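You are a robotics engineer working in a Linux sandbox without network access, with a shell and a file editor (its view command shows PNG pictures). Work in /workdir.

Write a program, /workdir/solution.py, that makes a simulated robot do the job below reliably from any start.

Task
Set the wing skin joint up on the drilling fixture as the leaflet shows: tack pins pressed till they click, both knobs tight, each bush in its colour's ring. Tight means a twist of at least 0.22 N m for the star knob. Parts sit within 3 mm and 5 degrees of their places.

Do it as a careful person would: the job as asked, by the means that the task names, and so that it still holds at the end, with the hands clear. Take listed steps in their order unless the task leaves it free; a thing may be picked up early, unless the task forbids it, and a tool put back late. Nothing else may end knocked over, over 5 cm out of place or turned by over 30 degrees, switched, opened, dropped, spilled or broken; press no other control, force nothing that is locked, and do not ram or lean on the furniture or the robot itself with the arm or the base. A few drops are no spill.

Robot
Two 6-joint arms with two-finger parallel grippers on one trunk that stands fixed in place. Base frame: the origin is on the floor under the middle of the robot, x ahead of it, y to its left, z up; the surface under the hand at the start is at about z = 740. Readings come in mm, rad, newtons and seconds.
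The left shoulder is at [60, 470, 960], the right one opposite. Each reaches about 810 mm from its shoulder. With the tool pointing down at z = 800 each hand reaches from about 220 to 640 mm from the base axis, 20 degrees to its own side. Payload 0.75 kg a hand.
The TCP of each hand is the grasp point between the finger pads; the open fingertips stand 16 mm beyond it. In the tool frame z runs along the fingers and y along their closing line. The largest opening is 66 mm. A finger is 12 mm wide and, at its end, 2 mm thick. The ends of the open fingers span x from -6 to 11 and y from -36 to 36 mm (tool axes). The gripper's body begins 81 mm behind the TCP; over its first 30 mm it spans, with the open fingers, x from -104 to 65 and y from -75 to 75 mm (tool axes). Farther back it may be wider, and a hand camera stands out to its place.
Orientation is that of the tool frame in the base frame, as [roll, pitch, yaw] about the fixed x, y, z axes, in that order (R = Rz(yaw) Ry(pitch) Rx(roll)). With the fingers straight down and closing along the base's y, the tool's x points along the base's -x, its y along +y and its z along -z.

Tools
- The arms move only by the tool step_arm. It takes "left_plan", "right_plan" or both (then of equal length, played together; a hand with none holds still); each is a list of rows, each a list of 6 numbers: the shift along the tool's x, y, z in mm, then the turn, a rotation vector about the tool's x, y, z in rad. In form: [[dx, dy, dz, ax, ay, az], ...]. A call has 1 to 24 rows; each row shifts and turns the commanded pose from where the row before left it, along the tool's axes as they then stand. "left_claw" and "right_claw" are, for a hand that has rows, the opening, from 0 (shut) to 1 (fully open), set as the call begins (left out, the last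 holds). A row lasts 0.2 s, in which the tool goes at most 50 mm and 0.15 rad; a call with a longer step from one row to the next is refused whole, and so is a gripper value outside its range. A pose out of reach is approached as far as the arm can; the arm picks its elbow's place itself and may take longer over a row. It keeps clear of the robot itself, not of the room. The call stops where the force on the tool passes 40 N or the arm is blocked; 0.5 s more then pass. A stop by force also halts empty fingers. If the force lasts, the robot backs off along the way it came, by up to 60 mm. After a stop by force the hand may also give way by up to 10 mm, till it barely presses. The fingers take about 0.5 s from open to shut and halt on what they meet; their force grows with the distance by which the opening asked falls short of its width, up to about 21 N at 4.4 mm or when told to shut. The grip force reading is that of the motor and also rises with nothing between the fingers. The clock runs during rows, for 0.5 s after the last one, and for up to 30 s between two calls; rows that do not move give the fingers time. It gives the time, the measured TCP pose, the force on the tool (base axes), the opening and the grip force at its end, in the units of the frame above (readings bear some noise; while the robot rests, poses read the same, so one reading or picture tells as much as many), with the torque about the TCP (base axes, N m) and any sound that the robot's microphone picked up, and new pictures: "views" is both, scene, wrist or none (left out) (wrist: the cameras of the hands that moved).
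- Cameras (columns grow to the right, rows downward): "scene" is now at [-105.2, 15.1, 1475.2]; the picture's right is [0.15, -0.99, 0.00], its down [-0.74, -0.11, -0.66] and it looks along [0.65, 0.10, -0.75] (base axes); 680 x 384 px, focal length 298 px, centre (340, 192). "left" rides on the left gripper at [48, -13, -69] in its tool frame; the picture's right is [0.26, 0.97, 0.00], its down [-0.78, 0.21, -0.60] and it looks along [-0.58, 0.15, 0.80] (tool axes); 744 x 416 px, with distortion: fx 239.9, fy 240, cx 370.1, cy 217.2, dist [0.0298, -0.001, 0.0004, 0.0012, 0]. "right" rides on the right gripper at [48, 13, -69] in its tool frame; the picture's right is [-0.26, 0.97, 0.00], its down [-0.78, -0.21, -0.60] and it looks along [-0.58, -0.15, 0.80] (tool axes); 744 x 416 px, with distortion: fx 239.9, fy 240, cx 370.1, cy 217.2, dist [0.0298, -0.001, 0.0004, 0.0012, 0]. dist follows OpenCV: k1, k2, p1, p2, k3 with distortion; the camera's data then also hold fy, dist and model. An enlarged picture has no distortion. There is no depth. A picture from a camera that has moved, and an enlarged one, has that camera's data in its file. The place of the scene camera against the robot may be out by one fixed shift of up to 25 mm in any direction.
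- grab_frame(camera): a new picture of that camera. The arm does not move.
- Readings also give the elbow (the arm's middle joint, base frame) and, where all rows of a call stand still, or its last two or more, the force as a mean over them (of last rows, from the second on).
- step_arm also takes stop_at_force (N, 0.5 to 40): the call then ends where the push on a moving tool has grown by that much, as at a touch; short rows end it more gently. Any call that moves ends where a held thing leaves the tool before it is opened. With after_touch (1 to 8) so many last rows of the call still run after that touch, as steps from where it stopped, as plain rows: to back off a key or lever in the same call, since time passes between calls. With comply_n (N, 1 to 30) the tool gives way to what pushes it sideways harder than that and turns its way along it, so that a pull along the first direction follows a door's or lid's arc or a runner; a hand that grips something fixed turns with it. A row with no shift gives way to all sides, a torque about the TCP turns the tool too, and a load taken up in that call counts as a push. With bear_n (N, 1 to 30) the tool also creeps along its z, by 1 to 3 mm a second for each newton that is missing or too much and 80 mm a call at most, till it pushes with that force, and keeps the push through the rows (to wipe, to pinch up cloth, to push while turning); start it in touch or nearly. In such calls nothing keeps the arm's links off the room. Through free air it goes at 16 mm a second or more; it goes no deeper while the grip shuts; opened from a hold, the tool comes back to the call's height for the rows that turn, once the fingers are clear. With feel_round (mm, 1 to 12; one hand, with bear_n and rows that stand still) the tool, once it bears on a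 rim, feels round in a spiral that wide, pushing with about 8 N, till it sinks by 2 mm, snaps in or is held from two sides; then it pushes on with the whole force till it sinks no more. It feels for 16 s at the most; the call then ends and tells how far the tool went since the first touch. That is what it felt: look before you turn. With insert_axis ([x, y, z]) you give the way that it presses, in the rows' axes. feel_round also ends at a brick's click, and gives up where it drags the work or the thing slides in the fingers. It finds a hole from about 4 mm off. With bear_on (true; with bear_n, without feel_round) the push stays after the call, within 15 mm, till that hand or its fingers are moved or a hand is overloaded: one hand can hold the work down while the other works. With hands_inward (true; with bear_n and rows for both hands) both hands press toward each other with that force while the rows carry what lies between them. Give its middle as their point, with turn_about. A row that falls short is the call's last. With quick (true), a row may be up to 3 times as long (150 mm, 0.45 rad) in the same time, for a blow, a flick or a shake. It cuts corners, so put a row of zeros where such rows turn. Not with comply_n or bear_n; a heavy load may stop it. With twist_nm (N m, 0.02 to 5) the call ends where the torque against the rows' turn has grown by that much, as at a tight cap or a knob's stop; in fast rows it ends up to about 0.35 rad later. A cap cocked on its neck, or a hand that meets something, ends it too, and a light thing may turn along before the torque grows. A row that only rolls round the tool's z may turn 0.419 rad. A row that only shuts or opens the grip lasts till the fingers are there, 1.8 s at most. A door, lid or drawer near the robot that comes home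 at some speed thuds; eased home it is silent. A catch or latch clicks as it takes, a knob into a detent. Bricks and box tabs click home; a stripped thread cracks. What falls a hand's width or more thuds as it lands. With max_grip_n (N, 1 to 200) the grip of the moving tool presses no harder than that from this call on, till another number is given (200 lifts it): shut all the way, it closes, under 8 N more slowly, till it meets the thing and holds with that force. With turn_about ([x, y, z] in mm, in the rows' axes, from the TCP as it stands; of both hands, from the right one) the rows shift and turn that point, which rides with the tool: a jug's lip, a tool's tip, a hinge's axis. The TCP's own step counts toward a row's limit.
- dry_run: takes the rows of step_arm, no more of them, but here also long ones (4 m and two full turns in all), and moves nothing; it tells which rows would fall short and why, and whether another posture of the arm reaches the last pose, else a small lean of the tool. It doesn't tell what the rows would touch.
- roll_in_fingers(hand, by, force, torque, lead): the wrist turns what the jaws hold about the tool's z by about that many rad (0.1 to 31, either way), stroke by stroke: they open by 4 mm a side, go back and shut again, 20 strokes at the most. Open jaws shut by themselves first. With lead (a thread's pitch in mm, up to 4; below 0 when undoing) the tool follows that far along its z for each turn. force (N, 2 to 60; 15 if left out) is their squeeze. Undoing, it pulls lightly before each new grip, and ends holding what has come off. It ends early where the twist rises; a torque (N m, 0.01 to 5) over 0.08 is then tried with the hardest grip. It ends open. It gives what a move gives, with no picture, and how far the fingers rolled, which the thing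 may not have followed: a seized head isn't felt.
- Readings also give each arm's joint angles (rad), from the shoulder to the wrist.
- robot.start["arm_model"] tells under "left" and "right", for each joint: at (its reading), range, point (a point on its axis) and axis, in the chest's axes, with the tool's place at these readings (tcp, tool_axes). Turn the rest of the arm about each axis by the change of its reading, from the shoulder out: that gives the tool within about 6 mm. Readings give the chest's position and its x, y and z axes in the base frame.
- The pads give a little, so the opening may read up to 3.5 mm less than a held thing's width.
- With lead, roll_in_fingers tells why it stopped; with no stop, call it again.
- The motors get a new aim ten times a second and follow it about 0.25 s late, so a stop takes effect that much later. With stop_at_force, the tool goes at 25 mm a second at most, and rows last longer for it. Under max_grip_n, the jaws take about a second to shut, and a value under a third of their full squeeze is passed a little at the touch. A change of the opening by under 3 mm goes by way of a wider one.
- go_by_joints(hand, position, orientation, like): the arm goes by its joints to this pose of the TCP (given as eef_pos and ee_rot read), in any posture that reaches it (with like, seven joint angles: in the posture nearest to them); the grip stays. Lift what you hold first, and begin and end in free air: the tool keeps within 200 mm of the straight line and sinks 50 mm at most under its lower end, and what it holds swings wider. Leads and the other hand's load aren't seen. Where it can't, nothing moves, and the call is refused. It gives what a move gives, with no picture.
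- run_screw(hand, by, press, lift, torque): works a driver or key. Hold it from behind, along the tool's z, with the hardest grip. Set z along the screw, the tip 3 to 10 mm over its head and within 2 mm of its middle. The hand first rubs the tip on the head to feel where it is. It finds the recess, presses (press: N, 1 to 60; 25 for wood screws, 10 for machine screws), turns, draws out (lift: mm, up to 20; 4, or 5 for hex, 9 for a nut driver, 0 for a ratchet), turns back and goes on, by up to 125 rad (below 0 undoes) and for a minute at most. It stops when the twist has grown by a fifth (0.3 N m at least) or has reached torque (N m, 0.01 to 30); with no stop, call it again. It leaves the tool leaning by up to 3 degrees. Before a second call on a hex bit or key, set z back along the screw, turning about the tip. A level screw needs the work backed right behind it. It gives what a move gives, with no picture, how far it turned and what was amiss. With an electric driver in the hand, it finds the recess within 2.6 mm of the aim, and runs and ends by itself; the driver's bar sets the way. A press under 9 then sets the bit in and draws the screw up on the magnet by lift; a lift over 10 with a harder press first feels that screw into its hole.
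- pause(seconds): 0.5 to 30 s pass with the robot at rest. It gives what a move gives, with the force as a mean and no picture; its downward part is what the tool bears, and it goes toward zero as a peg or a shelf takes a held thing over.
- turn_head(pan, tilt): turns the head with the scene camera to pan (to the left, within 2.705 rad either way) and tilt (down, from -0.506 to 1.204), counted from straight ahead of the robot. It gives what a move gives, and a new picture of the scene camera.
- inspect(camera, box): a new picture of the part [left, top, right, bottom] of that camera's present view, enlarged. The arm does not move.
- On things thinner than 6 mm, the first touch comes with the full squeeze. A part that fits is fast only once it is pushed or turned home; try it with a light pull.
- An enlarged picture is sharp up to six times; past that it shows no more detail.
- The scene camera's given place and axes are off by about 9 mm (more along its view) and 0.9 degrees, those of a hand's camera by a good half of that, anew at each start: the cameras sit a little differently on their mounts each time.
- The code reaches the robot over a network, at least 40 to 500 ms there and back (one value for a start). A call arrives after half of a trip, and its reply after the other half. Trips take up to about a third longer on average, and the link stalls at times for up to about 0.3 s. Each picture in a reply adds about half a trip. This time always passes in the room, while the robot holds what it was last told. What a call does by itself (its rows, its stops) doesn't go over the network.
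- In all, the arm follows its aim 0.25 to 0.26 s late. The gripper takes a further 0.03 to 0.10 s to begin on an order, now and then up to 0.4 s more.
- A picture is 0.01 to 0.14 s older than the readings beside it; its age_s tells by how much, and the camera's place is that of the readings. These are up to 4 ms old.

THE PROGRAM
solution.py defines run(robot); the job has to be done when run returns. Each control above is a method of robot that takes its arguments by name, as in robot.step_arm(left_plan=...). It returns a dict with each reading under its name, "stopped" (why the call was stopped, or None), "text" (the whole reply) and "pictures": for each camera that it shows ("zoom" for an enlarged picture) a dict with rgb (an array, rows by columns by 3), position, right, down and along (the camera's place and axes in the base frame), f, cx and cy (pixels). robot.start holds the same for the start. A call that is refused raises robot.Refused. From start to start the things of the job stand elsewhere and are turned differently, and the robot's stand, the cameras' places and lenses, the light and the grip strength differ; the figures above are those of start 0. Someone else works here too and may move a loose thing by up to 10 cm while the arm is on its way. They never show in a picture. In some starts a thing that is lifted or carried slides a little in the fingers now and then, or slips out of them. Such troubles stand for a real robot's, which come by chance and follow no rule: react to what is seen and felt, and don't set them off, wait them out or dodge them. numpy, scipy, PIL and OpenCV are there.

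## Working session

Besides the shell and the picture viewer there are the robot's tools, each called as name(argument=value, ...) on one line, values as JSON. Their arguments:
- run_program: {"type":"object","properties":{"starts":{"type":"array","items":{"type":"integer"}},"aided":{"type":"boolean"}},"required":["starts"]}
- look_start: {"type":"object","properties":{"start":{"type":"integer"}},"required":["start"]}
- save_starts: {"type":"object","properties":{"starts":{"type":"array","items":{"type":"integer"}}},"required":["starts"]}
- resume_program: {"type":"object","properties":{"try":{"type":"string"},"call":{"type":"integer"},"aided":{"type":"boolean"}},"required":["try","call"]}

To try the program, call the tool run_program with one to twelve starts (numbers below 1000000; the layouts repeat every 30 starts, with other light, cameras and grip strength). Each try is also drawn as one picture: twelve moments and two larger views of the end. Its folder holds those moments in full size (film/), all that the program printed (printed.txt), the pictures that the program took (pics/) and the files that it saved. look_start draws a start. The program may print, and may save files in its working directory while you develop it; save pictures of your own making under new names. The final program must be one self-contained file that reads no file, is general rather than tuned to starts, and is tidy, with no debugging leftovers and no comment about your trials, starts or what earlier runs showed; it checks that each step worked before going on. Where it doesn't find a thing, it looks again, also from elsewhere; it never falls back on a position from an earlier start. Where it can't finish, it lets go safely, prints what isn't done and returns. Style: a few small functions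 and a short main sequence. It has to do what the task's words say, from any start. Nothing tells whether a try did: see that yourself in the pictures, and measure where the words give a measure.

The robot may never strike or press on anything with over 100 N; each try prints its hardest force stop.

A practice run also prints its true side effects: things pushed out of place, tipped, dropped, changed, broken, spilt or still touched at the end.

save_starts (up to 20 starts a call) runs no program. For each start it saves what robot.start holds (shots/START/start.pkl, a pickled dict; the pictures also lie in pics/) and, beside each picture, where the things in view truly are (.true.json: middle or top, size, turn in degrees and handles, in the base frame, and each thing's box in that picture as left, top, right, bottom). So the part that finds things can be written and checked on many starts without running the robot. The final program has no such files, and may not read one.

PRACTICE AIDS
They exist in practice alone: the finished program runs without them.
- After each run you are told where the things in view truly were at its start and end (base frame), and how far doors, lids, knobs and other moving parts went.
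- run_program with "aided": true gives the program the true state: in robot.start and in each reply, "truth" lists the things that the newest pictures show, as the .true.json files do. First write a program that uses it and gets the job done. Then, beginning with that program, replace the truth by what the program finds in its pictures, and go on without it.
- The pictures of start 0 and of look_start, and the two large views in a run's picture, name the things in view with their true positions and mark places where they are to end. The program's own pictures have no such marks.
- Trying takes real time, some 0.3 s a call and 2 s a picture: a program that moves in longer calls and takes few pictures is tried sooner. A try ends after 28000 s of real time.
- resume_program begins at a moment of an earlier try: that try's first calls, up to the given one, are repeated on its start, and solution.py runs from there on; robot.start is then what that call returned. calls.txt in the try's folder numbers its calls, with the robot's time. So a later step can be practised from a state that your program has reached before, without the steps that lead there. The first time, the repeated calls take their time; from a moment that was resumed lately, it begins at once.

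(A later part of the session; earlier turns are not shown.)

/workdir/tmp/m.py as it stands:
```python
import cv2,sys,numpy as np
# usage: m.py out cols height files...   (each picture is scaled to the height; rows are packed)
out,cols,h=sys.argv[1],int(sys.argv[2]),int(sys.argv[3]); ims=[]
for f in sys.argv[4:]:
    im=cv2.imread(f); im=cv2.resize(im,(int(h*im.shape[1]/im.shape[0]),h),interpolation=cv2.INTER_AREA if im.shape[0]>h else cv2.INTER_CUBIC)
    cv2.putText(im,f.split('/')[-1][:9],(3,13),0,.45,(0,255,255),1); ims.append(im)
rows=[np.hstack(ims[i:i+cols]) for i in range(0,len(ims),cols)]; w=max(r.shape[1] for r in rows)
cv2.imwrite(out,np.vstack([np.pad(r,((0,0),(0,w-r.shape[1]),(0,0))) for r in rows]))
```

```bash
cd /workdir && sed -n 93,140p runs/047_start68/out.txt | cut -c1-260; sed -n 85,112p runs/047_start68/calls.txt | cut -c1-400
```

```text
  70    188   231 ==== board [494. 146. 769.] -> [290. 387. 740.] cost 1.2 ('left', np.float64(1.0), np.float64(66.0))
  74    204   246 look board 0.99/275 |x| 1.2
  74    204   246 examined 0.99 [492. 145. 777.] [-0.15 -0.16  0.98]
  74    204   246 settle palm off 1.95 miss [-1.5 -1.2 -8.7] [ 12. -10.   9.]
  75    209   249 settle palm off 1.50 miss [ 1.5 -0.2  0.7] [  6. -11.  12.]
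  76    213   253 settle palm off 0.66 miss [-0.1 -0.7 -0.3] [  7. -13.   9.]
  80    221   261 pick width 49.3 miss [ 1.184  0.872  1.258  0.008 -0.01   0.015]
  86    234   282 look board 0.91/235 fixture 0.90/53 |x| 1.2
  86    234   282 in hand [ 0.31  -0.299 -0.123  0.009 -0.005  0.   ] hand [-0.313 -0.393  0.62   0.002  0.001 -0.001]
  86    234   282 settle board off 0.99 miss [ -0.8   0.3 -11.5] [ 4. -2. -2.]
  89    241   292    stopped: stopped in row 6 (left hand): the force on the tool passed its limit at 40 N (the readings are from after the 
  90    242   293    anchor [ 0.1 -0.2  0.1] F [-3.1, 0.8, -0.2] -> [2.0, -0.4, -3.3]
  90    242   293 !! the left arm stopped: stopped in row 6 (left hand): the force on the tool passed its limit at 40 N (the readings are from after the stop); the commanded pose is now the measured one
  98    261   321 look board 0.92/245 fixture 0.87/26 |x| 4.4
  98    261   321 in hand [ 0.566  0.075 -4.914  0.002  0.008  0.007] hand [-0.409  1.482  0.147  0.003 -0.004  0.   ]
  98    261   321 settle board off 2.27 miss [ -1.8   0.1 -15.3] [ 5. 15.  5.]
  99    266   327 settle board off 0.42 miss [ 0.1 -0.2  0.2] [9. 6. 3.]
 101    270   331    stopped: stopped in row 4 (left hand): the force on the tool passed its limit at 43 N (the readings are from after the 
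 102    271   333    anchor [ 0.3 -0.6  0.2] F [-2.8, 0.7, 4.9] -> [-0.7, 0.3, 1.1]
 108    282   350 look board 0.89/238 fixture 0.83/25 |x| 1.0
 108    282   350 in hand [ 0.088  0.045 -0.247 -0.006 -0.011  0.002] hand [-0.162  0.396  0.169  0.002 -0.002  0.   ]
 108    282   350 settle board off 0.88 miss [ -0.2   0.7 -10.7] [-8. -0.  3.]
 110    287   356    stopped: stopped in row 6 (left hand): the force on the tool passed its limit at 40 N (the readings are from after the 
 111    288   357    anchor [-0.4 -0.4  0.2] F [-2.2, -0.7, 3.9] -> [-0.9, 0.1, -1.4]
 123    312   387 check jig 0.86
 123    312   387 check stringer 0.96
 123    312   387 check skin 0.95
 123    312   387 check skin 0.93
 123    312   387 check block 0.98
 123    312   387 check leaflet 0.76
 123    312   387 check pin 0.61
 123    312   387 check pin 0.62
 123    312   387 check pin 0.59
 123    312   387 check pin 0.53
 123    312   387 check knob 0.75
 123    312   387 check knob 0.66
 123    312   387 check spacer 0.67
 123    312   387 check spacer 0.71
 123    312   387 check blue 0.84
 123    312   387 check blue 0.49
 123    312   387 check yellow 0.56
 123    312   388 check yellow 0.56
 123    312   388 check white 0.56
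 123    312   388 check white 0.82
 123    312   388 check board 0.08
 123    312   388   maybe 0.99 [297. 382. 748.] [0. 0. 1.]
 123    312   388 recheck board 0.99 [297. 382. 748.]
 123    312   389 ==== board [297. 382. 740.] -> [455.  87. 752.] cost 1.4 ('left', np.float64(1.0), np.float64(66.0))
85 234.4 s inspect
86 234.8 s inspect
87 237.0 s step_arm
88 239.0 s step_arm
89 240.9 s step_arm
90 241.9 s go_by_joints
91 243.8 s step_arm
92 245.8 s step_arm
93 247.8 s step_arm
94 253.6 s step_arm
95 259.2 s step_arm
96 261.0 s step_arm
97 261.3 s inspect
98 261.7 s inspect
99 266.1 s step_arm
100 268.1 s step_arm
101 269.6 s step_arm
102 270.6 s go_by_joints
103 272.5 s step_arm
104 274.5 s step_arm
105 276.5 s step_arm
106 281.5 s step_arm
107 281.8 s inspect
108 282.2 s inspect
109 284.4 s step_arm
110 286.8 s step_arm
111 287.8 s go_by_joints
112 289.7 s step_arm
```

```bash
cd /workdir && grep -n "!!\|====" runs/047_start69/out.txt | cut -c1-220 | head -60; echo; grep -n "!!\|====" runs/047_start75/out.txt | cut -c1-220 | tail -20
```

```text
38:  46    121   154 ==== stringer [340. -47. 740.] -> [461. 545. 740.] cost 0.9 ('left', np.float64(15.0), np.float64(20.0))
50:  67    170   215 ==== board [315. 241. 740.] -> [336.   5. 740.] cost 0.3 ('left', np.float64(1.0), np.float64(66.0))
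61:  87    209   267 ==== board [334.   4. 740.] -> [501. -55. 752.] cost 1.6 ('right', np.float64(25.0), np.float64(66.0))
66: 102    249   310 !! dev drop board at [451. -30. 815.]
119: 111    264   335 ==== board [436. -31. 762.] -> [501. -55. 752.] cost 1.9 ('right', np.float64(25.0), np.float64(66.0))
137: 139    324   412 ==== skin [515. 199. 740.] -> [336.   5. 740.] cost 0.2 ('left', np.float64(5.0), np.float64(20.0))
157: 162    382   478 ==== skin [336.   5. 740.] -> [539. -55. 768.] cost 7.7 ('right', np.float64(35.0), np.float64(20.0))
165: 179    430   527 !! dev drop skin at [455. -59. 823.]
196: 188    445   545 ==== skin [458. -61. 770.] -> [336.   5. 740.] cost 11.3 ('right', np.float64(14.0), np.float64(20.766303940158863))
210: 210    499   604 ==== skin [335.   5. 740.] -> [336.   5. 740.] cost 3.0 ('right', np.float64(1.0), np.float64(20.0))
222: 230    540   652 ==== skin [336.   3. 740.] -> [539. -55. 768.] cost 7.6 ('right', np.float64(35.0), np.float64(20.0))
242: 260    605   724 ==== skin [620. 416. 740.] -> [336.   5. 740.] cost 4.4 ('left', np.float64(5.0), np.float64(20.0))
255: 284    663   787 ==== skin [336.   5. 740.] -> [463. -55. 768.] cost 0.4 ('right', np.float64(10.0), np.float64(20.0))
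271: 312    720   854 ==== stringer [466. 546. 740.] -> [336.   5. 740.] cost 0.3 ('left', np.float64(1.0), np.float64(20.0))
284: 335    774   911 ==== stringer [337.   5. 740.] -> [501. -55. 772.] cost 1.6 ('right', np.float64(25.0), np.float64(20.0))
291: 351    819   958 !! dev drop stringer at [451. -30. 867.]
312: 359    833   974 ==== stringer [454. -30. 789.] -> [501. -55. 772.] cost 1.5 ('right', np.float64(25.0), np.float64(20.0))
319: 372    868  1008 !! dev drop stringer at [475. -45. 866.]
404: 385    894  1048 !! the fallen stringer cannot be grasped
456: 393    912  1073 !! the fallen stringer cannot be grasped
508: 397    912  1087 !! the fallen stringer cannot be grasped
561: 401    912  1101 !! the fallen stringer cannot be grasped
613: 405    912  1115 !! the fallen stringer cannot be grasped
665: 409    912  1128 ==== stringer [473. -41. 789.] -> [336. -55. 740.] cost 95.0 ('right', np.float64(119.0), np.float64(19.7))
700: 419    972  1165 !! the right arm stopped: stopped in row 5 (right hand): the held thing left the tool; the commanded pose is now the measured one
752: 428    988  1190 ==== stringer [464. -43. 796.] -> [336. -85. 740.] cost 61.2 ('right', np.float64(104.0), np.float64(19.7))
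753: 431   1005  1203 !! dev time is up

302: 243    525   669 ==== stringer [366.  12. 740.] -> [481.  44. 772.] cost 1.7 ('left', np.float64(25.0), np.float64(20.0))
309: 257    560   702 !! dev drop stringer at [436.  26. 866.]
362: 266    574   725 ==== stringer [448.  27. 785.] -> [316.  14. 740.] cost 12.3 ('left', np.float64(32.0), np.float64(20.791044336084312))
375: 287    622   773 ==== stringer [320.   6. 740.] -> [481.  44. 772.] cost 1.8 ('left', np.float64(25.0), np.float64(20.0))
381: 300    649   804 !! dev drop stringer at [430.  23. 864.]
403: 307    662   818 ==== stringer [432.  25. 792.] -> [481.  44. 772.] cost 1.6 ('left', np.float64(25.0), np.float64(20.0))
410: 320    694   851 !! dev drop stringer at [455.  34. 868.]
462: 329    708   875 ==== stringer [450.  36. 795.] -> [316.  74. 740.] cost 62.9 ('left', np.float64(104.0), np.float64(19.7))
470: 338    739   901 !! the fingers missed the stringer
524: 348    756   927 ==== stringer [449.  36. 795.] -> [316.  74. 740.] cost 63.0 ('left', np.float64(104.0), np.float64(19.7))
566: 371    821  1008 ==== stringer [319.  72. 740.] -> [481.  44. 772.] cost 2.0 ('left', np.float64(25.0), np.float64(20.0))
572: 385    851  1041 !! dev drop stringer at [423.  38. 871.]
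620: 394    865  1063 !! the fallen stringer cannot be grasped
639: 397    865  1070 !! the fallen stringer cannot be grasped
658: 400    865  1074 !! the fallen stringer cannot be grasped
677: 403    865  1078 !! the fallen stringer cannot be grasped
696: 406    865  1082 !! the fallen stringer cannot be grasped
715: 409    865  1086 !! the fallen stringer cannot be grasped
734: 412    865  1090 !! the fallen stringer cannot be grasped
753: 415    865  1094 !! the fallen stringer cannot be grasped
```

```bash
cd /workdir && grep -c "passed its limit" runs/0{39,40,41,42}_*/out.txt; sed -n 319,404p runs/047_start69/out.txt | grep -v "check [a-z]* 0\.[5-9]" | cut -c1-200; ls runs/047_start69/dbg | tail -30 | tr '\n' ' '
```

```text
runs/039_start14/out.txt:0
runs/039_start15/out.txt:0
runs/039_start8/out.txt:0
runs/039_start9/out.txt:0
runs/040_start12/out.txt:0
runs/040_start17/out.txt:0
runs/040_start18/out.txt:0
runs/040_start19/out.txt:0
runs/041_start12/out.txt:0
runs/041_start33/out.txt:0
runs/041_start34/out.txt:0
runs/041_start40/out.txt:0
runs/042_start35/out.txt:0
runs/042_start36/out.txt:0
runs/042_start37/out.txt:0
runs/042_start41/out.txt:0
 372    868  1008 !! dev drop stringer at [475. -45. 866.]
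 380    881  1023   maybe -0.10 [492. -40. 744.] [0. 0. 1.]
 380    881  1023   maybe 0.02 [501. -80. 744.] [0. 0. 1.]
 380    881  1023   maybe -0.10 [472. -75. 776.] [ 0.13 -0.    0.99]
 380    881  1024   maybe 0.19 [457. -70. 796.] [ 0.18 -0.03  0.98]
 380    881  1024   maybe -0.29 [505.   9. 744.] [0. 0. 1.]
 380    881  1024   maybe 0.06 [457.   9. 795.] [ 0.15 -0.01  0.99]
 381    881  1028   askew 0.58 0.51 [461. -43. 795.] [-0.55 -0.   -0.84] [-0.02  1.    0.01]
 381    881  1028   askew 0.60 0.51 [461. -44. 795.] [-0.55 -0.   -0.84] [-0.02  1.    0.01]
 381    881  1028   askew 0.61 0.51 [462. -43. 794.] [-0.55 -0.01 -0.84] [-0.01  1.   -0.01]
 381    881  1028   askew 0.60 0.51 [462. -43. 794.] [-0.54 -0.01 -0.84] [-0.01  1.   -0.  ]
 381    881  1028   askew 0.82 -0.04 [475. -41. 770.] [-0.78 -0.01 -0.63] [ 0.01  1.   -0.02]
 381    881  1028   askew 0.68 -0.05 [472. -42. 774.] [-0.78 -0.01 -0.63] [-0.01  1.   -0.  ]
 381    881  1028   askew 0.60 0.51 [462. -44. 795.] [-0.53 -0.   -0.85] [-0.03  1.    0.02]
 381    881  1028   askew 0.40 0.17 [475. -40. 771.] [-0.59  0.04 -0.8 ] [0.03 1.   0.02]
 381    881  1028   askew 0.71 0.44 [467. -58. 782.] [0.84 0.01 0.55] [-0.04  1.    0.04]
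 381    881  1028   askew 0.68 0.44 [466. -57. 783.] [0.83 0.01 0.55] [-0.05  1.    0.05]
 381    881  1028   askew 0.72 0.43 [466. -57. 782.] [0.84 0.01 0.55] [-0.05  1.    0.05]
 381    881  1029   askew 0.77 0.43 [465. -58. 784.] [0.83 0.02 0.55] [-0.07  1.    0.07]
 381    881  1029   askew 0.69 0.44 [463. -49. 786.] [0.84 0.01 0.55] [-0.03  1.    0.03]
 381    881  1029   askew 0.71 0.44 [463. -49. 786.] [0.84 0.01 0.55] [-0.03  1.    0.03]
 381    881  1029   askew 0.70 0.44 [462. -49. 787.] [0.84 0.01 0.55] [-0.04  1.    0.04]
 381    881  1029   askew 0.74 0.44 [460. -48. 790.] [0.84 0.01 0.54] [-0.02  1.    0.02]
 381    881  1029   askew 0.50 0.31 [445. -45. 802.] [ 0.9  -0.01  0.43] [ 0.04  1.   -0.06]
 381    881  1029   askew 0.66 0.35 [455. -46. 790.] [0.9  0.01 0.44] [-0.01  1.    0.  ]
 381    881  1029   askew 0.64 0.35 [455. -47. 790.] [0.9  0.01 0.44] [-0.02  1.    0.01]
 381    881  1029   askew 0.62 0.35 [454. -46. 792.] [0.9  0.01 0.44] [-0.02  1.    0.02]
 381    881  1029   askew 0.52 0.49 [466. -44. 792.] [-0.49  0.   -0.87] [-0.02  1.    0.01]
 381    881  1029   askew 0.55 0.42 [456. -59. 795.] [ 0.71 -0.01  0.7 ] [-0.04  1.    0.05]
 381    881  1030   askew 0.51 0.48 [464. -45. 795.] [-0.5   0.02 -0.87] [-0.05  1.    0.05]
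 381    881  1030   askew 0.56 0.42 [454. -50. 797.] [ 0.71 -0.01  0.7 ] [-0.08  0.99  0.09]
 381    881  1030 sides [59. 75.]
 381    881  1030   maybe 0.24 [462. -55. 782.] [-0.76  0.   -0.65]
 381    881  1030 find stringer 0.24 (array([461.8, -55.2, 782.4]), array([-0.76,  0.  , -0.65]))
 384    894  1040 look fixture 0.84/185 jig 0.98/298 skin 0.77/110 block 0.99/124 leaflet 1.00/40 pin 0.88/29 pin 0.94/33 pin 0.84/27 pin 0.94/32 spacer 0.97/32 spacer 1.00/32 blue 0.94/29 blue 0.89/3
 384    894  1040   maybe -0.25 [ 499. -161.  744.] [0. 0. 1.]
 384    894  1040   maybe -0.02 [ 449. -157.  795.] [-0.08 -0.03  1.  ]
 384    894  1040   maybe -0.23 [ 497. -116.  744.] [0. 0. 1.]
 384    894  1040   maybe 0.01 [ 449. -116.  795.] [-0.11 -0.04  0.99]
 384    894  1041   maybe -0.28 [ 500. -213.  744.] [0. 0. 1.]
 384    894  1041   maybe -0.07 [ 451. -196.  796.] [-0.03  0.04  1.  ]
 385    894  1044   askew 0.62 0.45 [469. -43. 787.] [-0.54 -0.   -0.84] [-0.01  1.    0.  ]
 385    894  1044   askew 0.61 0.45 [469. -43. 786.] [-0.54 -0.   -0.84] [-0.01  1.    0.  ]
 385    894  1044   askew 0.63 0.49 [471. -42. 783.] [-0.54 -0.01 -0.84] [ 0.    1.   -0.01]
 385    894  1045   askew 0.62 0.44 [468. -43. 787.] [-0.54 -0.   -0.84] [-0.01  1.    0.  ]
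 385    894  1045   askew 0.37 0.31 [464. -50. 815.] [-0.7  -0.01 -0.72] [ 0.03  1.   -0.04]
 385    894  1045   askew 0.28 0.00 [476. -40. 761.] [-0.74 -0.01 -0.67] [-0.01  1.   -0.01]
 385    894  1045   askew 0.26 0.24 [468. -49. 810.] [-0.71 -0.   -0.7 ] [-0.03  1.    0.03]
 385    894  1045   askew 0.32 0.24 [456. -50. 825.] [-0.68 -0.01 -0.73] [ 0.01  1.   -0.02]
 385    894  1045   askew 0.63 0.32 [460. -41. 789.] [0.84 0.01 0.55] [-0.04  1.    0.04]
 385    894  1046   askew 0.65 0.34 [461. -41. 788.] [0.84 0.01 0.54] [-0.04  1.    0.04]
 385    894  1046   askew 0.66 0.34 [461. -41. 788.] [0.84 0.01 0.54] [-0.03  1.    0.03]
 385    894  1046   askew 0.63 0.36 [463. -41. 786.] [0.84 0.01 0.55] [-0.03  1.    0.02]
 385    894  1046   askew 0.69 0.37 [463. -41. 784.] [0.86 0.01 0.52] [-0.01  1.   -0.  ]
 385    894  1046   askew 0.65 0.33 [465. -40. 779.] [0.89 0.   0.46] [ 0.01  1.   -0.02]
 385    894  1046   askew 0.59 0.27 [459. -39. 785.] [0.9  0.02 0.45] [-0.03  1.    0.02]
 385    894  1047   askew 0.65 0.41 [480. -45. 766.] [ 0.82 -0.    0.57] [ 0.08  0.99 -0.11]
 385    894  1047   askew 0.63 0.40 [480. -50. 767.] [ 0.82 -0.    0.57] [ 0.08  0.99 -0.11]
 385    894  1047   askew 0.64 0.32 [464. -39. 780.] [0.89 0.01 0.45] [ 0.    1.   -0.02]
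 385    894  1047   askew 0.66 0.41 [475. -45. 773.] [ 0.82 -0.    0.57] [ 0.05  1.   -0.07]
 385    894  1047   askew 0.66 0.41 [480. -45. 766.] [ 0.82 -0.    0.57] [ 0.08  0.99 -0.11]
 385    894  1048   askew 0.23 0.06 [464. -49. 801.] [-0.98 -0.09 -0.2 ] [-0.09  1.   -0.02]
 385    894  1048   askew 0.30 0.31 [499. -40. 748.] [-0.98 -0.03 -0.21] [-0.04  1.    0.04]
 385    894  1048   askew 0.21 0.05 [464. -61. 803.] [-0.98 -0.08 -0.2 ] [-0.07  1.   -0.05]
 385    894  1048   askew 0.31 0.27 [501. -59. 744.] [-0.99 -0.04 -0.16] [-0.04  1.    0.04]
 385    894  1048 sides [102.  41.]
 385    894  1048   maybe 0.63 [471. -43. 783.] [-0.55 -0.02 -0.84]
 385    894  1048 find stringer 0.63 (array([471.3, -42.8, 783.3]), array([-0.55, -0.02, -0.84]))
 385    894  1048 !! the fallen stringer cannot be grasped
0260.jpg 0260.pkl 0266.jpg 0266.pkl 0277.jpg 0277.pkl 0284.jpg 0284.pkl 0291.jpg 0291.pkl 0301.jpg 0301.pkl 0307.jpg 0307.pkl 0312.jpg 0312.pkl 0318.jpg 0318.pkl 0328.jpg 0328.pkl 0335.jpg 0335.pkl 0341.jpg 0341.pkl 0363.jpg 0363.pkl 0384.jpg 0384.pkl 0413.jpg 0413.pkl 
```

```bash
cd /workdir && ls runs/047_start69/film runs/047_start75/film; ls runs/047_start69/pics | tail -30 | tr '\n' ' '; echo; ls runs/047_start75/pics | tail -12 | tr '\n' ' '; cat tmp/t7.py
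```

```text
runs/047_start69/film:
00_0s.png
01_45s.png
02_75s.png
03_121s.png
04_180s.png
05_259s.png
06_323s.png
07_448s.png
08_623s.png
09_813s.png
10_903s.png
11_1005s.png

runs/047_start75/film:
00_0s.png
01_25s.png
02_74s.png
03_106s.png
04_152s.png
05_202s.png
06_287s.png
07_369s.png
08_460s.png
09_571s.png
10_783s.png
11_879s.png
451_zoom.json 451_zoom.png 452_zoom.json 452_zoom.png 453_zoom.json 453_zoom.png 454_zoom.json 454_zoom.png 455_zoom.json 455_zoom.png 456_zoom.json 456_zoom.png 457_zoom.json 457_zoom.png 458_zoom.json 458_zoom.png 459_zoom.json 459_zoom.png 463_zoom.json 463_zoom.png 464_zoom.json 464_zoom.png 476_zoom.json 476_zoom.png 477_zoom.json 477_zoom.png 478_zoom.json 478_zoom.png 479_zoom.json 479_zoom.png 
460_zoom.json 460_zoom.png 461_zoom.json 461_zoom.png 462_zoom.json 462_zoom.png 463_zoom.json 463_zoom.png 464_zoom.json 464_zoom.png 465_zoom.json 465_zoom.png exec(open('/workdir/tmp/rc.py').read())
import json
from PIL import Image
def zooms(run):
    L=logs(run); ns=[n for n in L if L[n][0]=='inspect']; fs=sorted(glob.glob(f'/workdir/runs/{run}/pics/*_zoom.png'),key=lambda f:int(os.path.basename(f).split('_')[0]))
    assert len(ns)==len(fs),(len(ns),len(fs))
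    return L,dict(zip(ns,fs))
def pic(f):
    d=json.load(open(f[:-3]+'json')); d['rgb']=np.array(Image.open(f).convert('RGB')); return d
show=lambda f:0
shown=[]
for arg in sys.argv[1:]:
    run,n,kind,x,y=arg.split(':'); n=int(n)
    L,Z=zooms(run)
    have=[int(os.path.basename(p)[:4]) for p in glob.glob(f'/workdir/runs/{run}/dbg/*.pkl')]
    cell,_,bodies,_=snap(run,max(h for h in have if h<=n)); old=bodies[0]
    last=max(k for k in L if k<n and 'left_eef_pos' in L[k][2])
    for arm in cell.arms: arm.read(L[last][2])
    cell.things.remove(old); cell.last_seen={kind:flat(float(x),float(y),780,yaw_of(cell.fixture.frame)+(.4 if kind=='skin' else 0))}
    views=[View(pic(Z[k]),cell.eye) for k in range(last+1,last+4)]; zoom=View(pic(Z[n]),cell.eye)
    cell.view=lambda *a: zoom
    out=[]; note=lambda t: out.append(t)
    score,part=search_for(cell,kind,views,True); cell.things.append(part)
    print(arg,round(score,2),part.middle.round(),part.frame[:3,2].round(2),part.frame[:3,0].round(2),*out[-27:],sep='\n')
    shown.append(overlay(Fit([zoom],[part],cell.scene(),{part:loose(.1,.1)},0)))
    t=time.time(); cost,stop=stop_over(cell,part,free_seats(cell,part)[:12])
    print('  plan',round(cost,1),stop and stop.frame[:3,3],len(holds(cell,part)),f'{time.time()-t:.0f}s')
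    if stop:
        c,a,g,o=plan(cell,part,stop); print('   ',a.name,o,'pinch',apply(g,PINCH).round(),'hand z',(part.frame@g)[:3,2].round(2),'y',(part.frame@g)[:3,1].round(2))
save(shown,cols=2)
```

```bash
cd /workdir && python tmp/m.py tmp/a.png 2 420 runs/047_start69/pics/458_zoom.png runs/047_start69/pics/459_zoom.png runs/047_start75/pics/464_zoom.png runs/047_start75/pics/465_zoom.png
```

```text
(no output)
```

View /workdir/tmp/a.png

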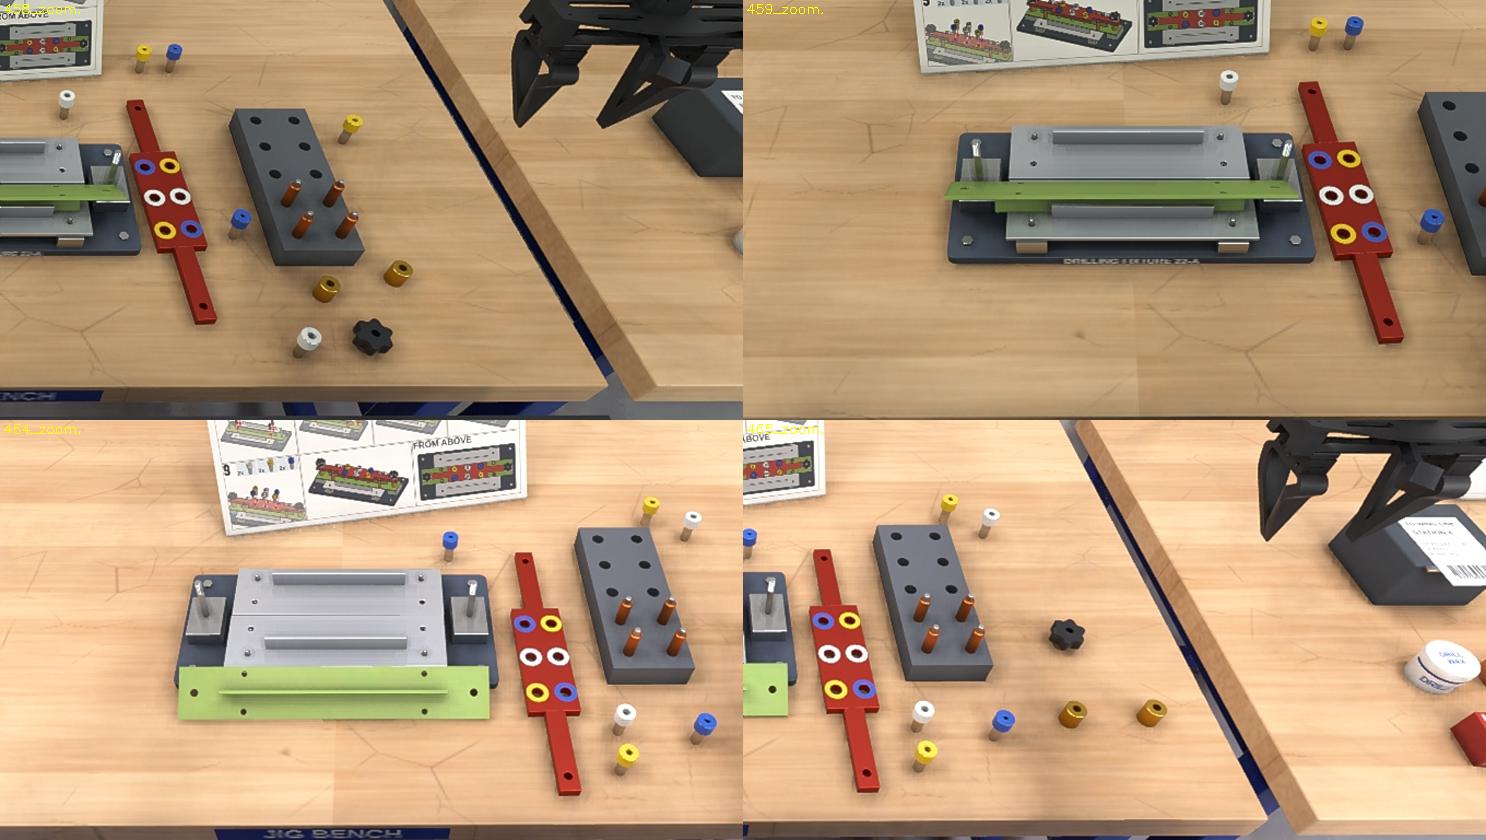

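```bash
cd /workdir && sed -n 572,625p runs/047_start75/out.txt | grep -v "check [a-z]* 0\.[5-9]" | cut -c1-200 | tail -22; cat tmp/rc.py; cat tmp/base.py; grep -n "def askew" -A8 src/b_solid.py; grep -n "def upright" -A8 src/b_solid.py;  grep -n "def girth" -A16 src/b_solid.py; cat src/d_kin.py
```

```text
 394    865  1062   askew 0.97 0.88 [382.  45. 756.] [ 0.44  0.   -0.9 ] [-0.01  1.   -0.  ]
 394    865  1062   askew 0.98 0.88 [381.  45. 758.] [-0.59 -0.    0.81] [-0.01  1.   -0.  ]
 394    865  1062   askew 0.98 0.88 [383.  45. 755.] [ 0.62  0.   -0.78] [-0.01  1.   -0.  ]
 394    865  1062   askew 0.97 0.88 [382.  45. 756.] [ 0.44  0.   -0.9 ] [-0.01  1.   -0.  ]
 394    865  1062   askew 0.98 0.88 [381.  45. 758.] [-0.62 -0.    0.79] [-0.01  1.   -0.  ]
 394    865  1062   askew 0.97 0.88 [383.  45. 755.] [ 0.61  0.   -0.8 ] [-0.01  1.   -0.  ]
 394    865  1062   askew 0.98 0.88 [381.  45. 758.] [-0.6 -0.   0.8] [-0.01  1.   -0.  ]
 394    865  1062   askew 0.98 0.88 [380.  45. 758.] [-0.67 -0.    0.74] [-0.01  1.   -0.  ]
 394    865  1062   askew 0.98 0.88 [383.  45. 755.] [ 0.54  0.   -0.84] [-0.01  1.    0.  ]
 394    865  1063   askew 0.98 0.88 [383.  45. 755.] [ 0.68  0.   -0.74] [-0.01  1.   -0.  ]
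 394    865  1063   askew 0.98 0.88 [383.  45. 755.] [ 0.67  0.   -0.74] [-0.01  1.   -0.  ]
 394    865  1063   askew 0.98 0.88 [383.  45. 755.] [ 0.67  0.   -0.74] [-0.01  1.   -0.  ]
 394    865  1063   askew 0.98 0.88 [383.  45. 755.] [ 0.67  0.   -0.74] [-0.01  1.   -0.  ]
 394    865  1063   askew 0.98 0.88 [380.  45. 758.] [-0.67 -0.    0.74] [-0.01  1.   -0.  ]
 394    865  1063   askew 0.98 0.88 [380.  45. 758.] [-0.67 -0.    0.74] [-0.01  1.   -0.  ]
 394    865  1063   askew 0.97 0.88 [382.  45. 756.] [ 0.45  0.   -0.9 ] [-0.01  1.   -0.  ]
 394    865  1063   askew 0.98 0.88 [380.  45. 758.] [-0.67 -0.    0.74] [-0.01  1.   -0.  ]
 394    865  1063   askew 0.95 0.88 [381.  45. 758.] [-0.5  -0.    0.87] [-0.01  1.   -0.  ]
 394    865  1063 sides [150. 150.]
 394    865  1063   maybe 0.82 [383.  45. 755.] [ 0.61  0.01 -0.79]
 394    865  1063 find stringer 0.82 (array([382.8,  45.3, 755. ]), array([ 0.61,  0.01, -0.79]))
 394    865  1063 !! the fallen stringer cannot be grasped
exec(open('/workdir/tmp/base.py').read())
import os
def logs(run):
    f=open(f'/workdir/runs/{run}/log.pkl','rb'); out={}
    while True:
        try: name,kw,rep,n=pickle.load(f); out[n]=(name,kw,rep)
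        except EOFError: return out
def rebuild(run,n):
    have=[int(os.path.basename(p)[:4]) for p in glob.glob(f'/workdir/runs/{run}/dbg/*.pkl')]
    base=max(h for h in have if h<=n)
    cell=snap(run,base)[0]; cell.last_seen={}
    L=logs(run)
    last=max(k for k in L if k<n and 'left_eef_pos' in L[k][2])
    for arm in cell.arms: arm.read(L[last][2])
    im=cv2.imread(f'/workdir/runs/{run}/dbg/{n:04d}.jpg')[...,::-1]
    views=[]; count=im.shape[1]//744
    for i in range(count):
        name,kw,rep=L[n-count+1+i]; assert name=='inspect'
        arm=next((a for a in cell.arms if a.name==kw['camera']),None)
        lens=arm.lens if arm else cell.lens
        l,t,r,b=kw['box']; rgb=np.ascontiguousarray(im[:,744*i:744*(i+1)])
        x=rgb.astype(int); dots=((x[...,1]-np.maximum(x[...,0],x[...,2])>45)|(np.minimum(x[...,0],x[...,2])-x[...,1]>35)).astype(np.uint8)
        rgb=cv2.inpaint(rgb,cv2.dilate(dots,np.ones((3,3))),2,cv2.INPAINT_TELEA)
        K=np.array([[lens['f'],0,lens['cx']],[0,lens.get('fy',lens['f']),lens['cy']],[0,0,1]])
        u=cv2.undistortPoints(np.array([[l,(t+b)/2],[(l+r)/2,t],[r,(t+b)/2],[(l+r)/2,b]],float)[:,None],K,np.array(lens.get('dist',np.zeros(5)),float))[:,0]
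        lo,hi=np.r_[u[0,0],u[1,1]],np.r_[u[2,0],u[3,1]]
        if not arm: rgb=cv2.resize(rgb,(680,384),interpolation=cv2.INTER_AREA)
        size=np.array(rgb.shape[1::-1]); f=(size/(hi-lo)).min(); c=size/2-f*(lo+hi)/2
        views.append(View(dict(rgb=rgb,f=f,cx=c[0],cy=c[1]),arm.camera if arm else cell.eye))
    return cell,views,next(a for a in cell.arms if a.camera is views[0].camera)
import sys,time,pickle,glob; sys.path.insert(0,'/workdir')
exec(open('/workdir/solution.py').read())
def snap(run,n): return pickle.load(open(f'/workdir/runs/{run}/dbg/{n:04d}.pkl','rb'))
def crop(view,pt,marks,half=40,s=6,cols=None):
    c=np.rint(view.project(np.array(pt,float))).astype(int); im=np.pad(view.rgb,((200,200),(200,200),(0,0)))
    im=im[c[1]-half+200:c[1]+half+200,c[0]-half+200:c[0]+half+200]
    im=cv2.resize(im,None,fx=s,fy=s,interpolation=cv2.INTER_CUBIC)
    for p in view.project(np.array(marks,float)):
        cv2.circle(im,tuple(np.rint((p-c+half+.5)*s-.5).astype(int)),1,(255,0,255),-1)
    return im
def save(ims,f='/workdir/tmp/a.png',cols=4):
    h=max(i.shape[0] for i in ims); w=max(i.shape[1] for i in ims); ims=[np.pad(i,((0,h-i.shape[0]),(0,w-i.shape[1]),(0,0))) for i in ims]
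    cols=min(cols,len(ims))
    while len(ims)%cols: ims.append(ims[0]*0)
    cv2.imwrite(f,np.vstack([np.hstack(ims[i:i+cols]) for i in range(0,len(ims),cols)])[...,::-1])
122:    def askew(self):
123-        return self.kind in LONG and (self.lodged or not self.upright)
124-
125-    def attach(self, parent):
126-        frame, self.parent = self.frame, parent
127-        self.frame = frame
128-
129-    def rides_on(self, other):
130-        return self is other or bool(self.parent and self.parent.rides_on(other))
118:    def upright(self):
119-        return self.frame[2, 2] > (.985 if self.kind in LONG else .85)
120-
121-    @property
122-    def askew(self):
123-        return self.kind in LONG and (self.lodged or not self.upright)
124-
125-    def attach(self, parent):
126-        frame, self.parent = self.frame, parent
132:    def girth(self, grasp):
133-        """How wide it is between the jaws of a hand at a frame in its own."""
134-        _, across, along = np.abs(grasp[:3, 1])
135-        if self.kind in LONG:
136-            thickness = np.ptp(self.solids[0].points[:, 2])
137-            return thickness if along > .7 else self.width * across + thickness * along
138-        return np.ptp(outline_of(self.kind)[:, 2]) if along > .9 else self.width / np.sqrt(1 - along ** 2)
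139-
140-    def outline(self, step=12):
141-        return apply(self.frame, outline_of(self.kind, step))
142-
143-
144-@functools.lru_cache(None)
145-def outline_of(kind, step=12):
146-    """Points all along the edges of a model."""
147-    return np.concatenate([solid.points for solid in MODELS[kind]]
148-                          + [along_line(a, b, step)[0] for solid in MODELS[kind] for a, b in solid.lines])
# ---------------------------------------------------------------- kinematics

UPPER, ELBOW_BEND, FOREARM, HAND = 305.85, .1961, 300., 199.75
LOWEST, HIGHEST = np.array([-3., -1.75, .1, -2.9, .12, -2.95]), np.array([3., 1.225, 3., 2.9, 2.1, 2.95])


def about(axis, angle):
    c, s = np.cos(angle), np.sin(angle)
    return np.array([[c, 0, s], [0, 1, 0], [-s, 0, c]] if axis == 'y' else [[c, -s, 0], [s, c, 0], [0, 0, 1]])


def links(shoulder, q):
    """The frames of the six joints, and the tool's."""
    frames, frame = [], pose(shoulder)
    offsets = (0 * UP, 0 * UP, UPPER * about('y', ELBOW_BEND)[:, 2], 0 * UP, FOREARM * UP, 0 * UP)
    for axis, angle, offset in zip('zyyzyz', q, offsets):
        frame = frame @ pose(offset, about(axis, angle))
        frames.append(frame)
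    return frames + [frame @ pose(HAND * UP)]


def jacobian(shoulder, q):
    *frames, tool = links(shoulder, q)
    axes = np.array([frame[:3, column] for frame, column in zip(frames, (2, 1, 1, 2, 1, 2))])
    return np.c_[np.cross(axes, [tool[:3, 3] - frame[:3, 3] for frame in frames]), axes].T


def joints_for(shoulder, tool):
    """The joint angles for a tool frame, elbow up, and the distance from the shoulder to the wrist."""
    x, y, z = wrist = tool[:3, 3] - HAND * tool[:3, 2] - shoulder
    stretch = norm(wrist)
    inner = np.arccos(np.clip((UPPER ** 2 + stretch ** 2 - FOREARM ** 2) / (2 * UPPER * stretch), -1, 1))
    outer = np.arccos(np.clip((stretch ** 2 - UPPER ** 2 - FOREARM ** 2) / (2 * UPPER * FOREARM), -1, 1))
    q = [np.arctan2(y, x), np.arctan2(np.hypot(x, y), z) - inner - ELBOW_BEND, outer + ELBOW_BEND]
    r = (about('z', q[0]) @ about('y', q[1] + q[2])).T @ tool[:3, :3]
    q += [np.arctan2(r[1, 2], r[0, 2]), np.arccos(np.clip(r[2, 2], -1, 1)), np.arctan2(r[2, 1], -r[2, 0])]
    return np.array(q), stretch


def hand_axes(heading, lean):
    """Fingers down, leaning forward along the heading, with the camera on their near side."""
    return about('z', heading) @ about('y', np.pi - lean)
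```

```bash
cd /workdir && cat src/f_survey.py
```

```text
# ---------------------------------------------------------------- finding things

MAP_CORNER, MAP_SIZE = np.array([100., -820.]), np.array([900, 1640])
TURNS = dict(fixture=2, block=2, board=2, stringer=2, jig=2, skin=1, leaflet=1, knob=6)
TUMBLES = dict(spacer=[np.pi / 2], pin=[np.pi / 2], knob=[np.pi / 2, .92, np.pi],
               **{colour: [1.48, np.pi] for colour in BUSHES})
WANTED = dict(fixture=1, jig=1, stringer=1, board=1, skin=2, block=1, leaflet=1,
              pin=4, knob=2, spacer=2, blue=2, yellow=2, white=2)


def paint(image, points, value):
    """Fills the outline of some points, given as columns and rows."""
    cv2.fillConvexPoly(image, cv2.convexHull(np.rint(np.clip(points, -3e3, 3e3) * 8).astype(np.int32)), value, shift=3)


def pieces(body):
    """The corners of a body's solids. A long part that is not level is cut into short lengths."""
    if body.kind not in LONG or body.frame[2, 2] > .998:
        return [apply(body.frame, solid.points) for solid in body.solids]
    return [apply(body.frame, np.clip(solid.points, (x, -99, -99), (x + 20, 99, 99)))
            for solid in body.solids for x in np.arange(solid.points[:, 0].min(), solid.points[:, 0].max(), 20)]


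class Relief:
    """The heights of some bodies, seen from above."""

    def __init__(self, bodies, middle=(550, 0), reach=900, cell=4.):
        self.corner, self.cell, self.widened = np.array(middle[:2]) - reach, cell, {}
        self.heights = np.full((int(2 * reach / cell),) * 2, TABLE, np.float32)
        for corners in sorted(itertools.chain(*map(pieces, bodies)), key=lambda corners: corners[:, 2].max()):
            paint(self.heights, (corners[:, :2] - self.corner) / cell, corners[:, 2].max())

    def clearance(self, points, margin):
        """How high the points are, at the least, above all that is within a margin of them."""
        if margin not in self.widened:
            size = 2 * round(margin / self.cell) + 1
            self.widened[margin] = cv2.dilate(self.heights, cv2.getStructuringElement(cv2.MORPH_ELLIPSE, (size, size)))
        at = np.clip(np.rint((points[..., :2] - self.corner) / self.cell), 0, len(self.heights) - 1).astype(int)
        return (points[..., 2] - self.widened[margin][at[..., 1], at[..., 0]]).min(-1)


def evidence(view, body, scene):
    """The share of the body's visible pixels that look more like it than like what is behind it."""
    corners = view.project(apply(body.frame, np.concatenate([solid.points for solid in body.solids])))
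    low, high = np.maximum(corners.min(0), 0), np.minimum(corners.max(0), view.size - 1)
    if (high - low < 2).any():
        return 0., 0
    pixels = np.stack(np.meshgrid(*np.linspace(low, high, 30).T), -1).reshape(-1, 2)
    others = [other for other in scene if other is not body]
    _, with_it, owner = cast(view.camera.place, view.rays(pixels), [body] + others)
    pixels, with_it = pixels[owner == 0], with_it[owner == 0]
    without = cast(view.camera.place, view.rays(pixels), others)[1]
    telling = norm(tone(with_it) - tone(without), axis=1) > .15
    seen = tone(view.gain * view.colours(pixels)) if len(pixels) else with_it
    like, unlike = norm(seen - tone(with_it), axis=1), norm(seen - tone(without), axis=1)
    return ((like < unlike) & (like < .4))[telling].sum() / max(telling.sum(), 1), telling.sum()


def painted(view, scene):
    """For each of the COLOURS, the pixels in line with a known solid that has it."""
    covered = {name: np.zeros(view.size[::-1], np.uint8) for name in COLOURS}
    for body in scene:
        for solid in body.solids:
            corners = apply(body.frame, solid.points)
            if ((corners - view.camera.place) @ view.camera.frame[:3, 2] > 5).all():
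                paint(covered[solid.colour], view.project(corners), 1)
    return covered


def unexplained(view, scene, colour):
    """The pixels of a colour that no known thing accounts for."""
    mask = view.masks[colour] | view.masks['grey'] & (colour == 'black')
    for name, area in painted(view, scene).items():
        anything = name in (colour, 'paper', 'black') or colour == 'print'
        mask = mask & ~((cv2.dilate(area, np.ones((3, 3))) > 0) & (view.masks[name] | anything))
    return mask.astype(np.float32)


def colour_map(views, scene, colour, heights, cell):
    """From above: where something unknown of a colour may reach through the given heights."""
    xs, ys = (corner + np.arange(0, size, cell) for corner, size in zip(MAP_CORNER, MAP_SIZE))
    points = np.stack(np.broadcast_arrays(xs[None], ys[:, None], TABLE + np.reshape(heights, (-1, 1, 1))), -1)
    found = np.zeros(points.shape[1:3], np.float32)
    for view in views:
        mask = unexplained(view, scene, colour)
        layers = [cv2.remap(mask, layer[..., 0], layer[..., 1], cv2.INTER_LINEAR)
                  for layer in view.project(points).astype(np.float32)]
        found = np.maximum(found, np.min(layers, axis=0))
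    return found


def stencil(shape, frame, cell):
    """A filter that answers to the colour of the shape's first solid, with none of it around."""
    reach = int(max(norm(apply(frame, solid.points)[:, :2], axis=1).max() for solid in shape) / cell) + 5
    inside, whole = np.zeros((2, 2 * reach + 1, 2 * reach + 1), np.float32)
    for solid in sorted(shape, key=lambda solid: apply(frame, solid.points)[:, 2].max()):
        corners = apply(frame, solid.points)[:, :2] / cell + reach
        paint(inside, corners, float(solid.colour == shape[0].colour))
        paint(whole, corners, 1)
    around = cv2.dilate(whole, np.ones((9, 9))) - cv2.dilate(whole, np.ones((3, 3)))
    return inside / inside.sum() - .6 * around / around.sum()


def guesses(kind, views, scene, region):
    """The frames on the bench where a thing of this kind is most likely to stand."""
    shape = [box(0, 20, 426, 40, -1, 0, 'print')] if kind == 'leaflet' else MODELS[kind]
    main = shape[0]
    cell = 4 if main.reach > 50 else 2
    seen = colour_map(views, scene, main.colour, np.percentile(main.points[:, 2], (0, 100)), cell)
    yaws = np.arange(0, 2 * np.pi / TURNS[kind], .1 if cell > 2 else .26) if kind in TURNS else [0.]
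    if kind == 'leaflet':
        yaws = -np.pi / 2 + np.arange(-.5, .5, .03)
    scores = np.array([cv2.filter2D(seen, -1, stencil(shape, flat(0, 0, 0, yaw), cell),
                                    borderType=cv2.BORDER_CONSTANT) for yaw in yaws])
    best, frames = np.ascontiguousarray(scores.max(0)), []
    places = MAP_CORNER + cell * np.stack(np.indices(best.shape)[::-1], -1)
    best[((places < region[0]) | (places > region[1])).any(-1)] = 0
    while len(frames) < (14 if kind in TUMBLES else 3) and best.max() > .15:
        at = np.unravel_index(best.argmax(), best.shape)
        frames.append(flat(*places[at], TABLE, yaws[scores[:, at[0], at[1]].argmax()]))
        best[norm(places - places[at], axis=-1) < max(14, main.reach / 4)] = 0
    return frames


def patches(kind, views, scene, region):
    """Places in line with the largest unexplained patches of a small part's colour, each with its camera's place."""
    found = []
    for view in views:
        highlight = np.ones((int(3 * view.f / (view.camera.place[2] - TABLE)) * 2 + 1,) * 2)
        mask = cv2.morphologyEx(unexplained(view, scene, MODELS[kind][0].colour), cv2.MORPH_CLOSE, highlight)
        mask = cv2.morphologyEx(mask, cv2.MORPH_OPEN, np.ones((3, 3)))
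        _, _, stats, pixels = cv2.connectedComponentsWithStats(mask.astype(np.uint8))
        for count, place in zip(stats[1:, -1], view.on_level(pixels, TABLE + 10)[1:]):
            area = count * (norm(place - view.camera.place) / view.f) ** 2
            if 40 < area < 2000 and ((place[:2] > region[0]) & (place[:2] < region[1])).all():
                found.append((area, place, view.camera.place))
    return [patch[1:] for patch in sorted(found, key=lambda patch: -patch[0])[:6]]


def heart(kind):
    """The middle of what has a model's main colour."""
    return np.mean([solid.middle for solid in MODELS[kind] if solid.colour == MODELS[kind][0].colour], axis=0)


def postures(kind, tilt, count=12):
    """Frames of a small part tipped over by a tilt, in all headings, with its heart at the origin."""
    yaws = np.arange(count) * 2 * np.pi / count if np.sin(tilt) > .5 else (0, .35, .7) if kind == 'knob' else (0,)
    return [pose(axes=about('z', yaw) @ about('y', tilt) @ about('z', np.pi / 6)) @ pose(-heart(kind)) for yaw in yaws]


def grounded(kind, frame, eye, relief):
    """The frames along a line of sight at which a thing rests on what is below it."""
    points = apply(frame, outline_of(kind))
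    middle = points.mean(0)
    shifts = np.outer(np.arange(-20, 130), (eye - middle) / (eye - middle)[2])
    room = relief.clearance(middle + (points - middle) * (.7, .7, 1) + shifts[:, None], 0)
    return [shifted(frame, shift) for shift in shifts[(-.5 < room) & (room <= .5)]]


def signs_of(kind, view, scene):
    """For each pixel 1 if it speaks for an unknown part of a kind, -1 if against, and 0 if it cannot tell."""
    doubtful = np.any([view.masks[solid.colour] for solid in MODELS[kind]] + [painted(view, scene)['black']], axis=0)
    return cv2.GaussianBlur(unexplained(view, scene, MODELS[kind][0].colour) - ~doubtful, (0, 0), 2)


def fillings(kind, guess, signs, relief):
    """For each roll of a long part, the frames near a guess in which it is at rest and takes in most signs of it."""
    random, eye = np.random.default_rng(0), next(iter(signs)).camera.place
    points = np.concatenate([random.permuted(np.linspace(solid.points.min(0), solid.points.max(0), 70), axis=0)
                             for solid in MODELS[kind][:2]])
    points, centre, sight = points - points.mean(0), points.mean(0), unit(eye - guess[:3, 3])
    rolls = np.arange(-4, 5) if kind == 'board' else np.arange(-8, 10)
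    for roll, slope in itertools.product(rolls * np.pi / 9, (-.2, .2)):
        trials = random.normal((0, 0, 0, slope, yaw_of(guess)), (25, 25, 25, .15, .25), (300, 5))
        for _ in range(9):
            axes = Rotation.from_euler('xyz', np.c_[np.full(len(trials), roll), trials[:, 3:]]).as_matrix()
            places = guess[:3, 3] + trials[:, :3] @ [(1, 0, 0), (0, 1, 0), sight]
            cloud = points @ axes.transpose(0, 2, 1) + places[:, None]
            filled = np.mean([cv2.remap(sign, view.project(cloud).astype(np.float32), None, cv2.INTER_LINEAR)
                              for view, sign in signs.items()], axis=(0, 2))
            room = relief.clearance(cloud[:, :, None], 0)
            scores = (np.maximum(filled, 0) * norm(np.cross(axes[:, :, 0], sight), axis=1) + np.minimum(filled, 0)
                      + np.clip(room, -20, 0).mean(1) / 8 - np.maximum(room.min(1) - 3, 0) / 80 - places[:, 2] / 1500)
            best = trials[np.argsort(-scores)[:20]]
            trials = random.multivariate_normal(best.mean(0), 1.5 * np.cov(best.T), 130)
        yield pose(places[scores.argmax()], axes[scores.argmax()]) @ pose(-centre)


def overlap(body, signs):
    """The share of the views' signs of it that a body takes in, less what it takes in of other colours."""
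    return np.mean([(sign * painted(view, [body])[body.solids[0].colour]).sum() / (sign.clip(0).sum() + 2000)
                    for view, sign in signs.items()])


def adrift(body, eye):
    """The prior of a long part that lies askew and has been seen from one place only."""
    return np.c_[loose((5, 2, 2), (4.5, 2, 2), body.frame[:3, :3], body.middle - body.place),
                 np.r_[8 * unit(eye - body.middle), 0, 0, 0]]


def right_way_up(body, views, scene):
    """A plate has the same outline from both sides; this is its frame with the side up that its rib or rings show."""
    if body.kind == 'board':
        return body.frame
    twins = [Body(body.kind, body.frame @ rolled(roll, body.solids[0].middle) @ spin)
             for roll in (0, np.pi) for spin in spins(1 + (body.kind == 'skin'))]
    others = [other for other in scene if other is not body]
    votes = [(Fit(views, [twin], others + [twin], {twin: loose(1, 1)}).found - .35).sum() for twin in twins]
    note(f'sides {np.round(votes)}')  #dev
    return body.frame if votes[0] == max(votes) else twins[np.argmax(votes)].frame


def askew_frame(kind, starts, views, scene, relief):
    """The likeliest frame, near some others, of a long part that has come to rest in any roll and slope."""
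    signs = {view: signs_of(kind, view, scene) for view in views}
    bodies = [Body(kind, frame) for start in starts for spin in spins(1 + (kind == 'skin'))
              for frame in fillings(kind, start @ spin, signs, relief)]
    ranked = []
    for body in sorted(bodies, key=lambda body: -overlap(body, signs))[:24]:
        for scale in (2, 1):
            score = likeness(body, views, scene, adrift(body, views[0].camera.place) * scale)
        note(f'  askew {score:.2f} {overlap(body, signs):.2f} {body.middle.round()} {body.frame[:3, 2].round(2)} {body.frame[:3, 0].round(2)}')  #dev
        ranked.append((score * overlap(body, signs), body))
    return right_way_up(max(ranked, key=leading)[1], views, scene)


def resting(body, shift, turning):
    """The prior of a thing at rest: it is level if it stands on the bench, and elsewhere it may lean."""
    leans = not body.upright or abs(body.place[2] - TABLE) > 2
    return loose((shift, shift, leans * .8), (2 * leans, 2 * leans, turning * (body.kind in TURNS or not body.upright)),
                 pivot=body.middle - body.place)


def coverage(body, views, scene):
    """How well, from 0 to 1, the colours in the views speak for a body."""
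    share, count = np.transpose([evidence(view, body, scene) for view in views])
    return share @ count / (count.sum() + 10)


def likeness(body, views, scene, prior):
    """Fits a body to the views; tells from 0 to 1 how well they show it there."""
    views = [view for view in views if view.shows(view.project(body.place), -60)]
    if not views:
        return 0.
    fit = Fit(views, [body], scene + [body] * (body not in scene), {body: prior})
    return fit.support() * coverage(body, views, scene)
```

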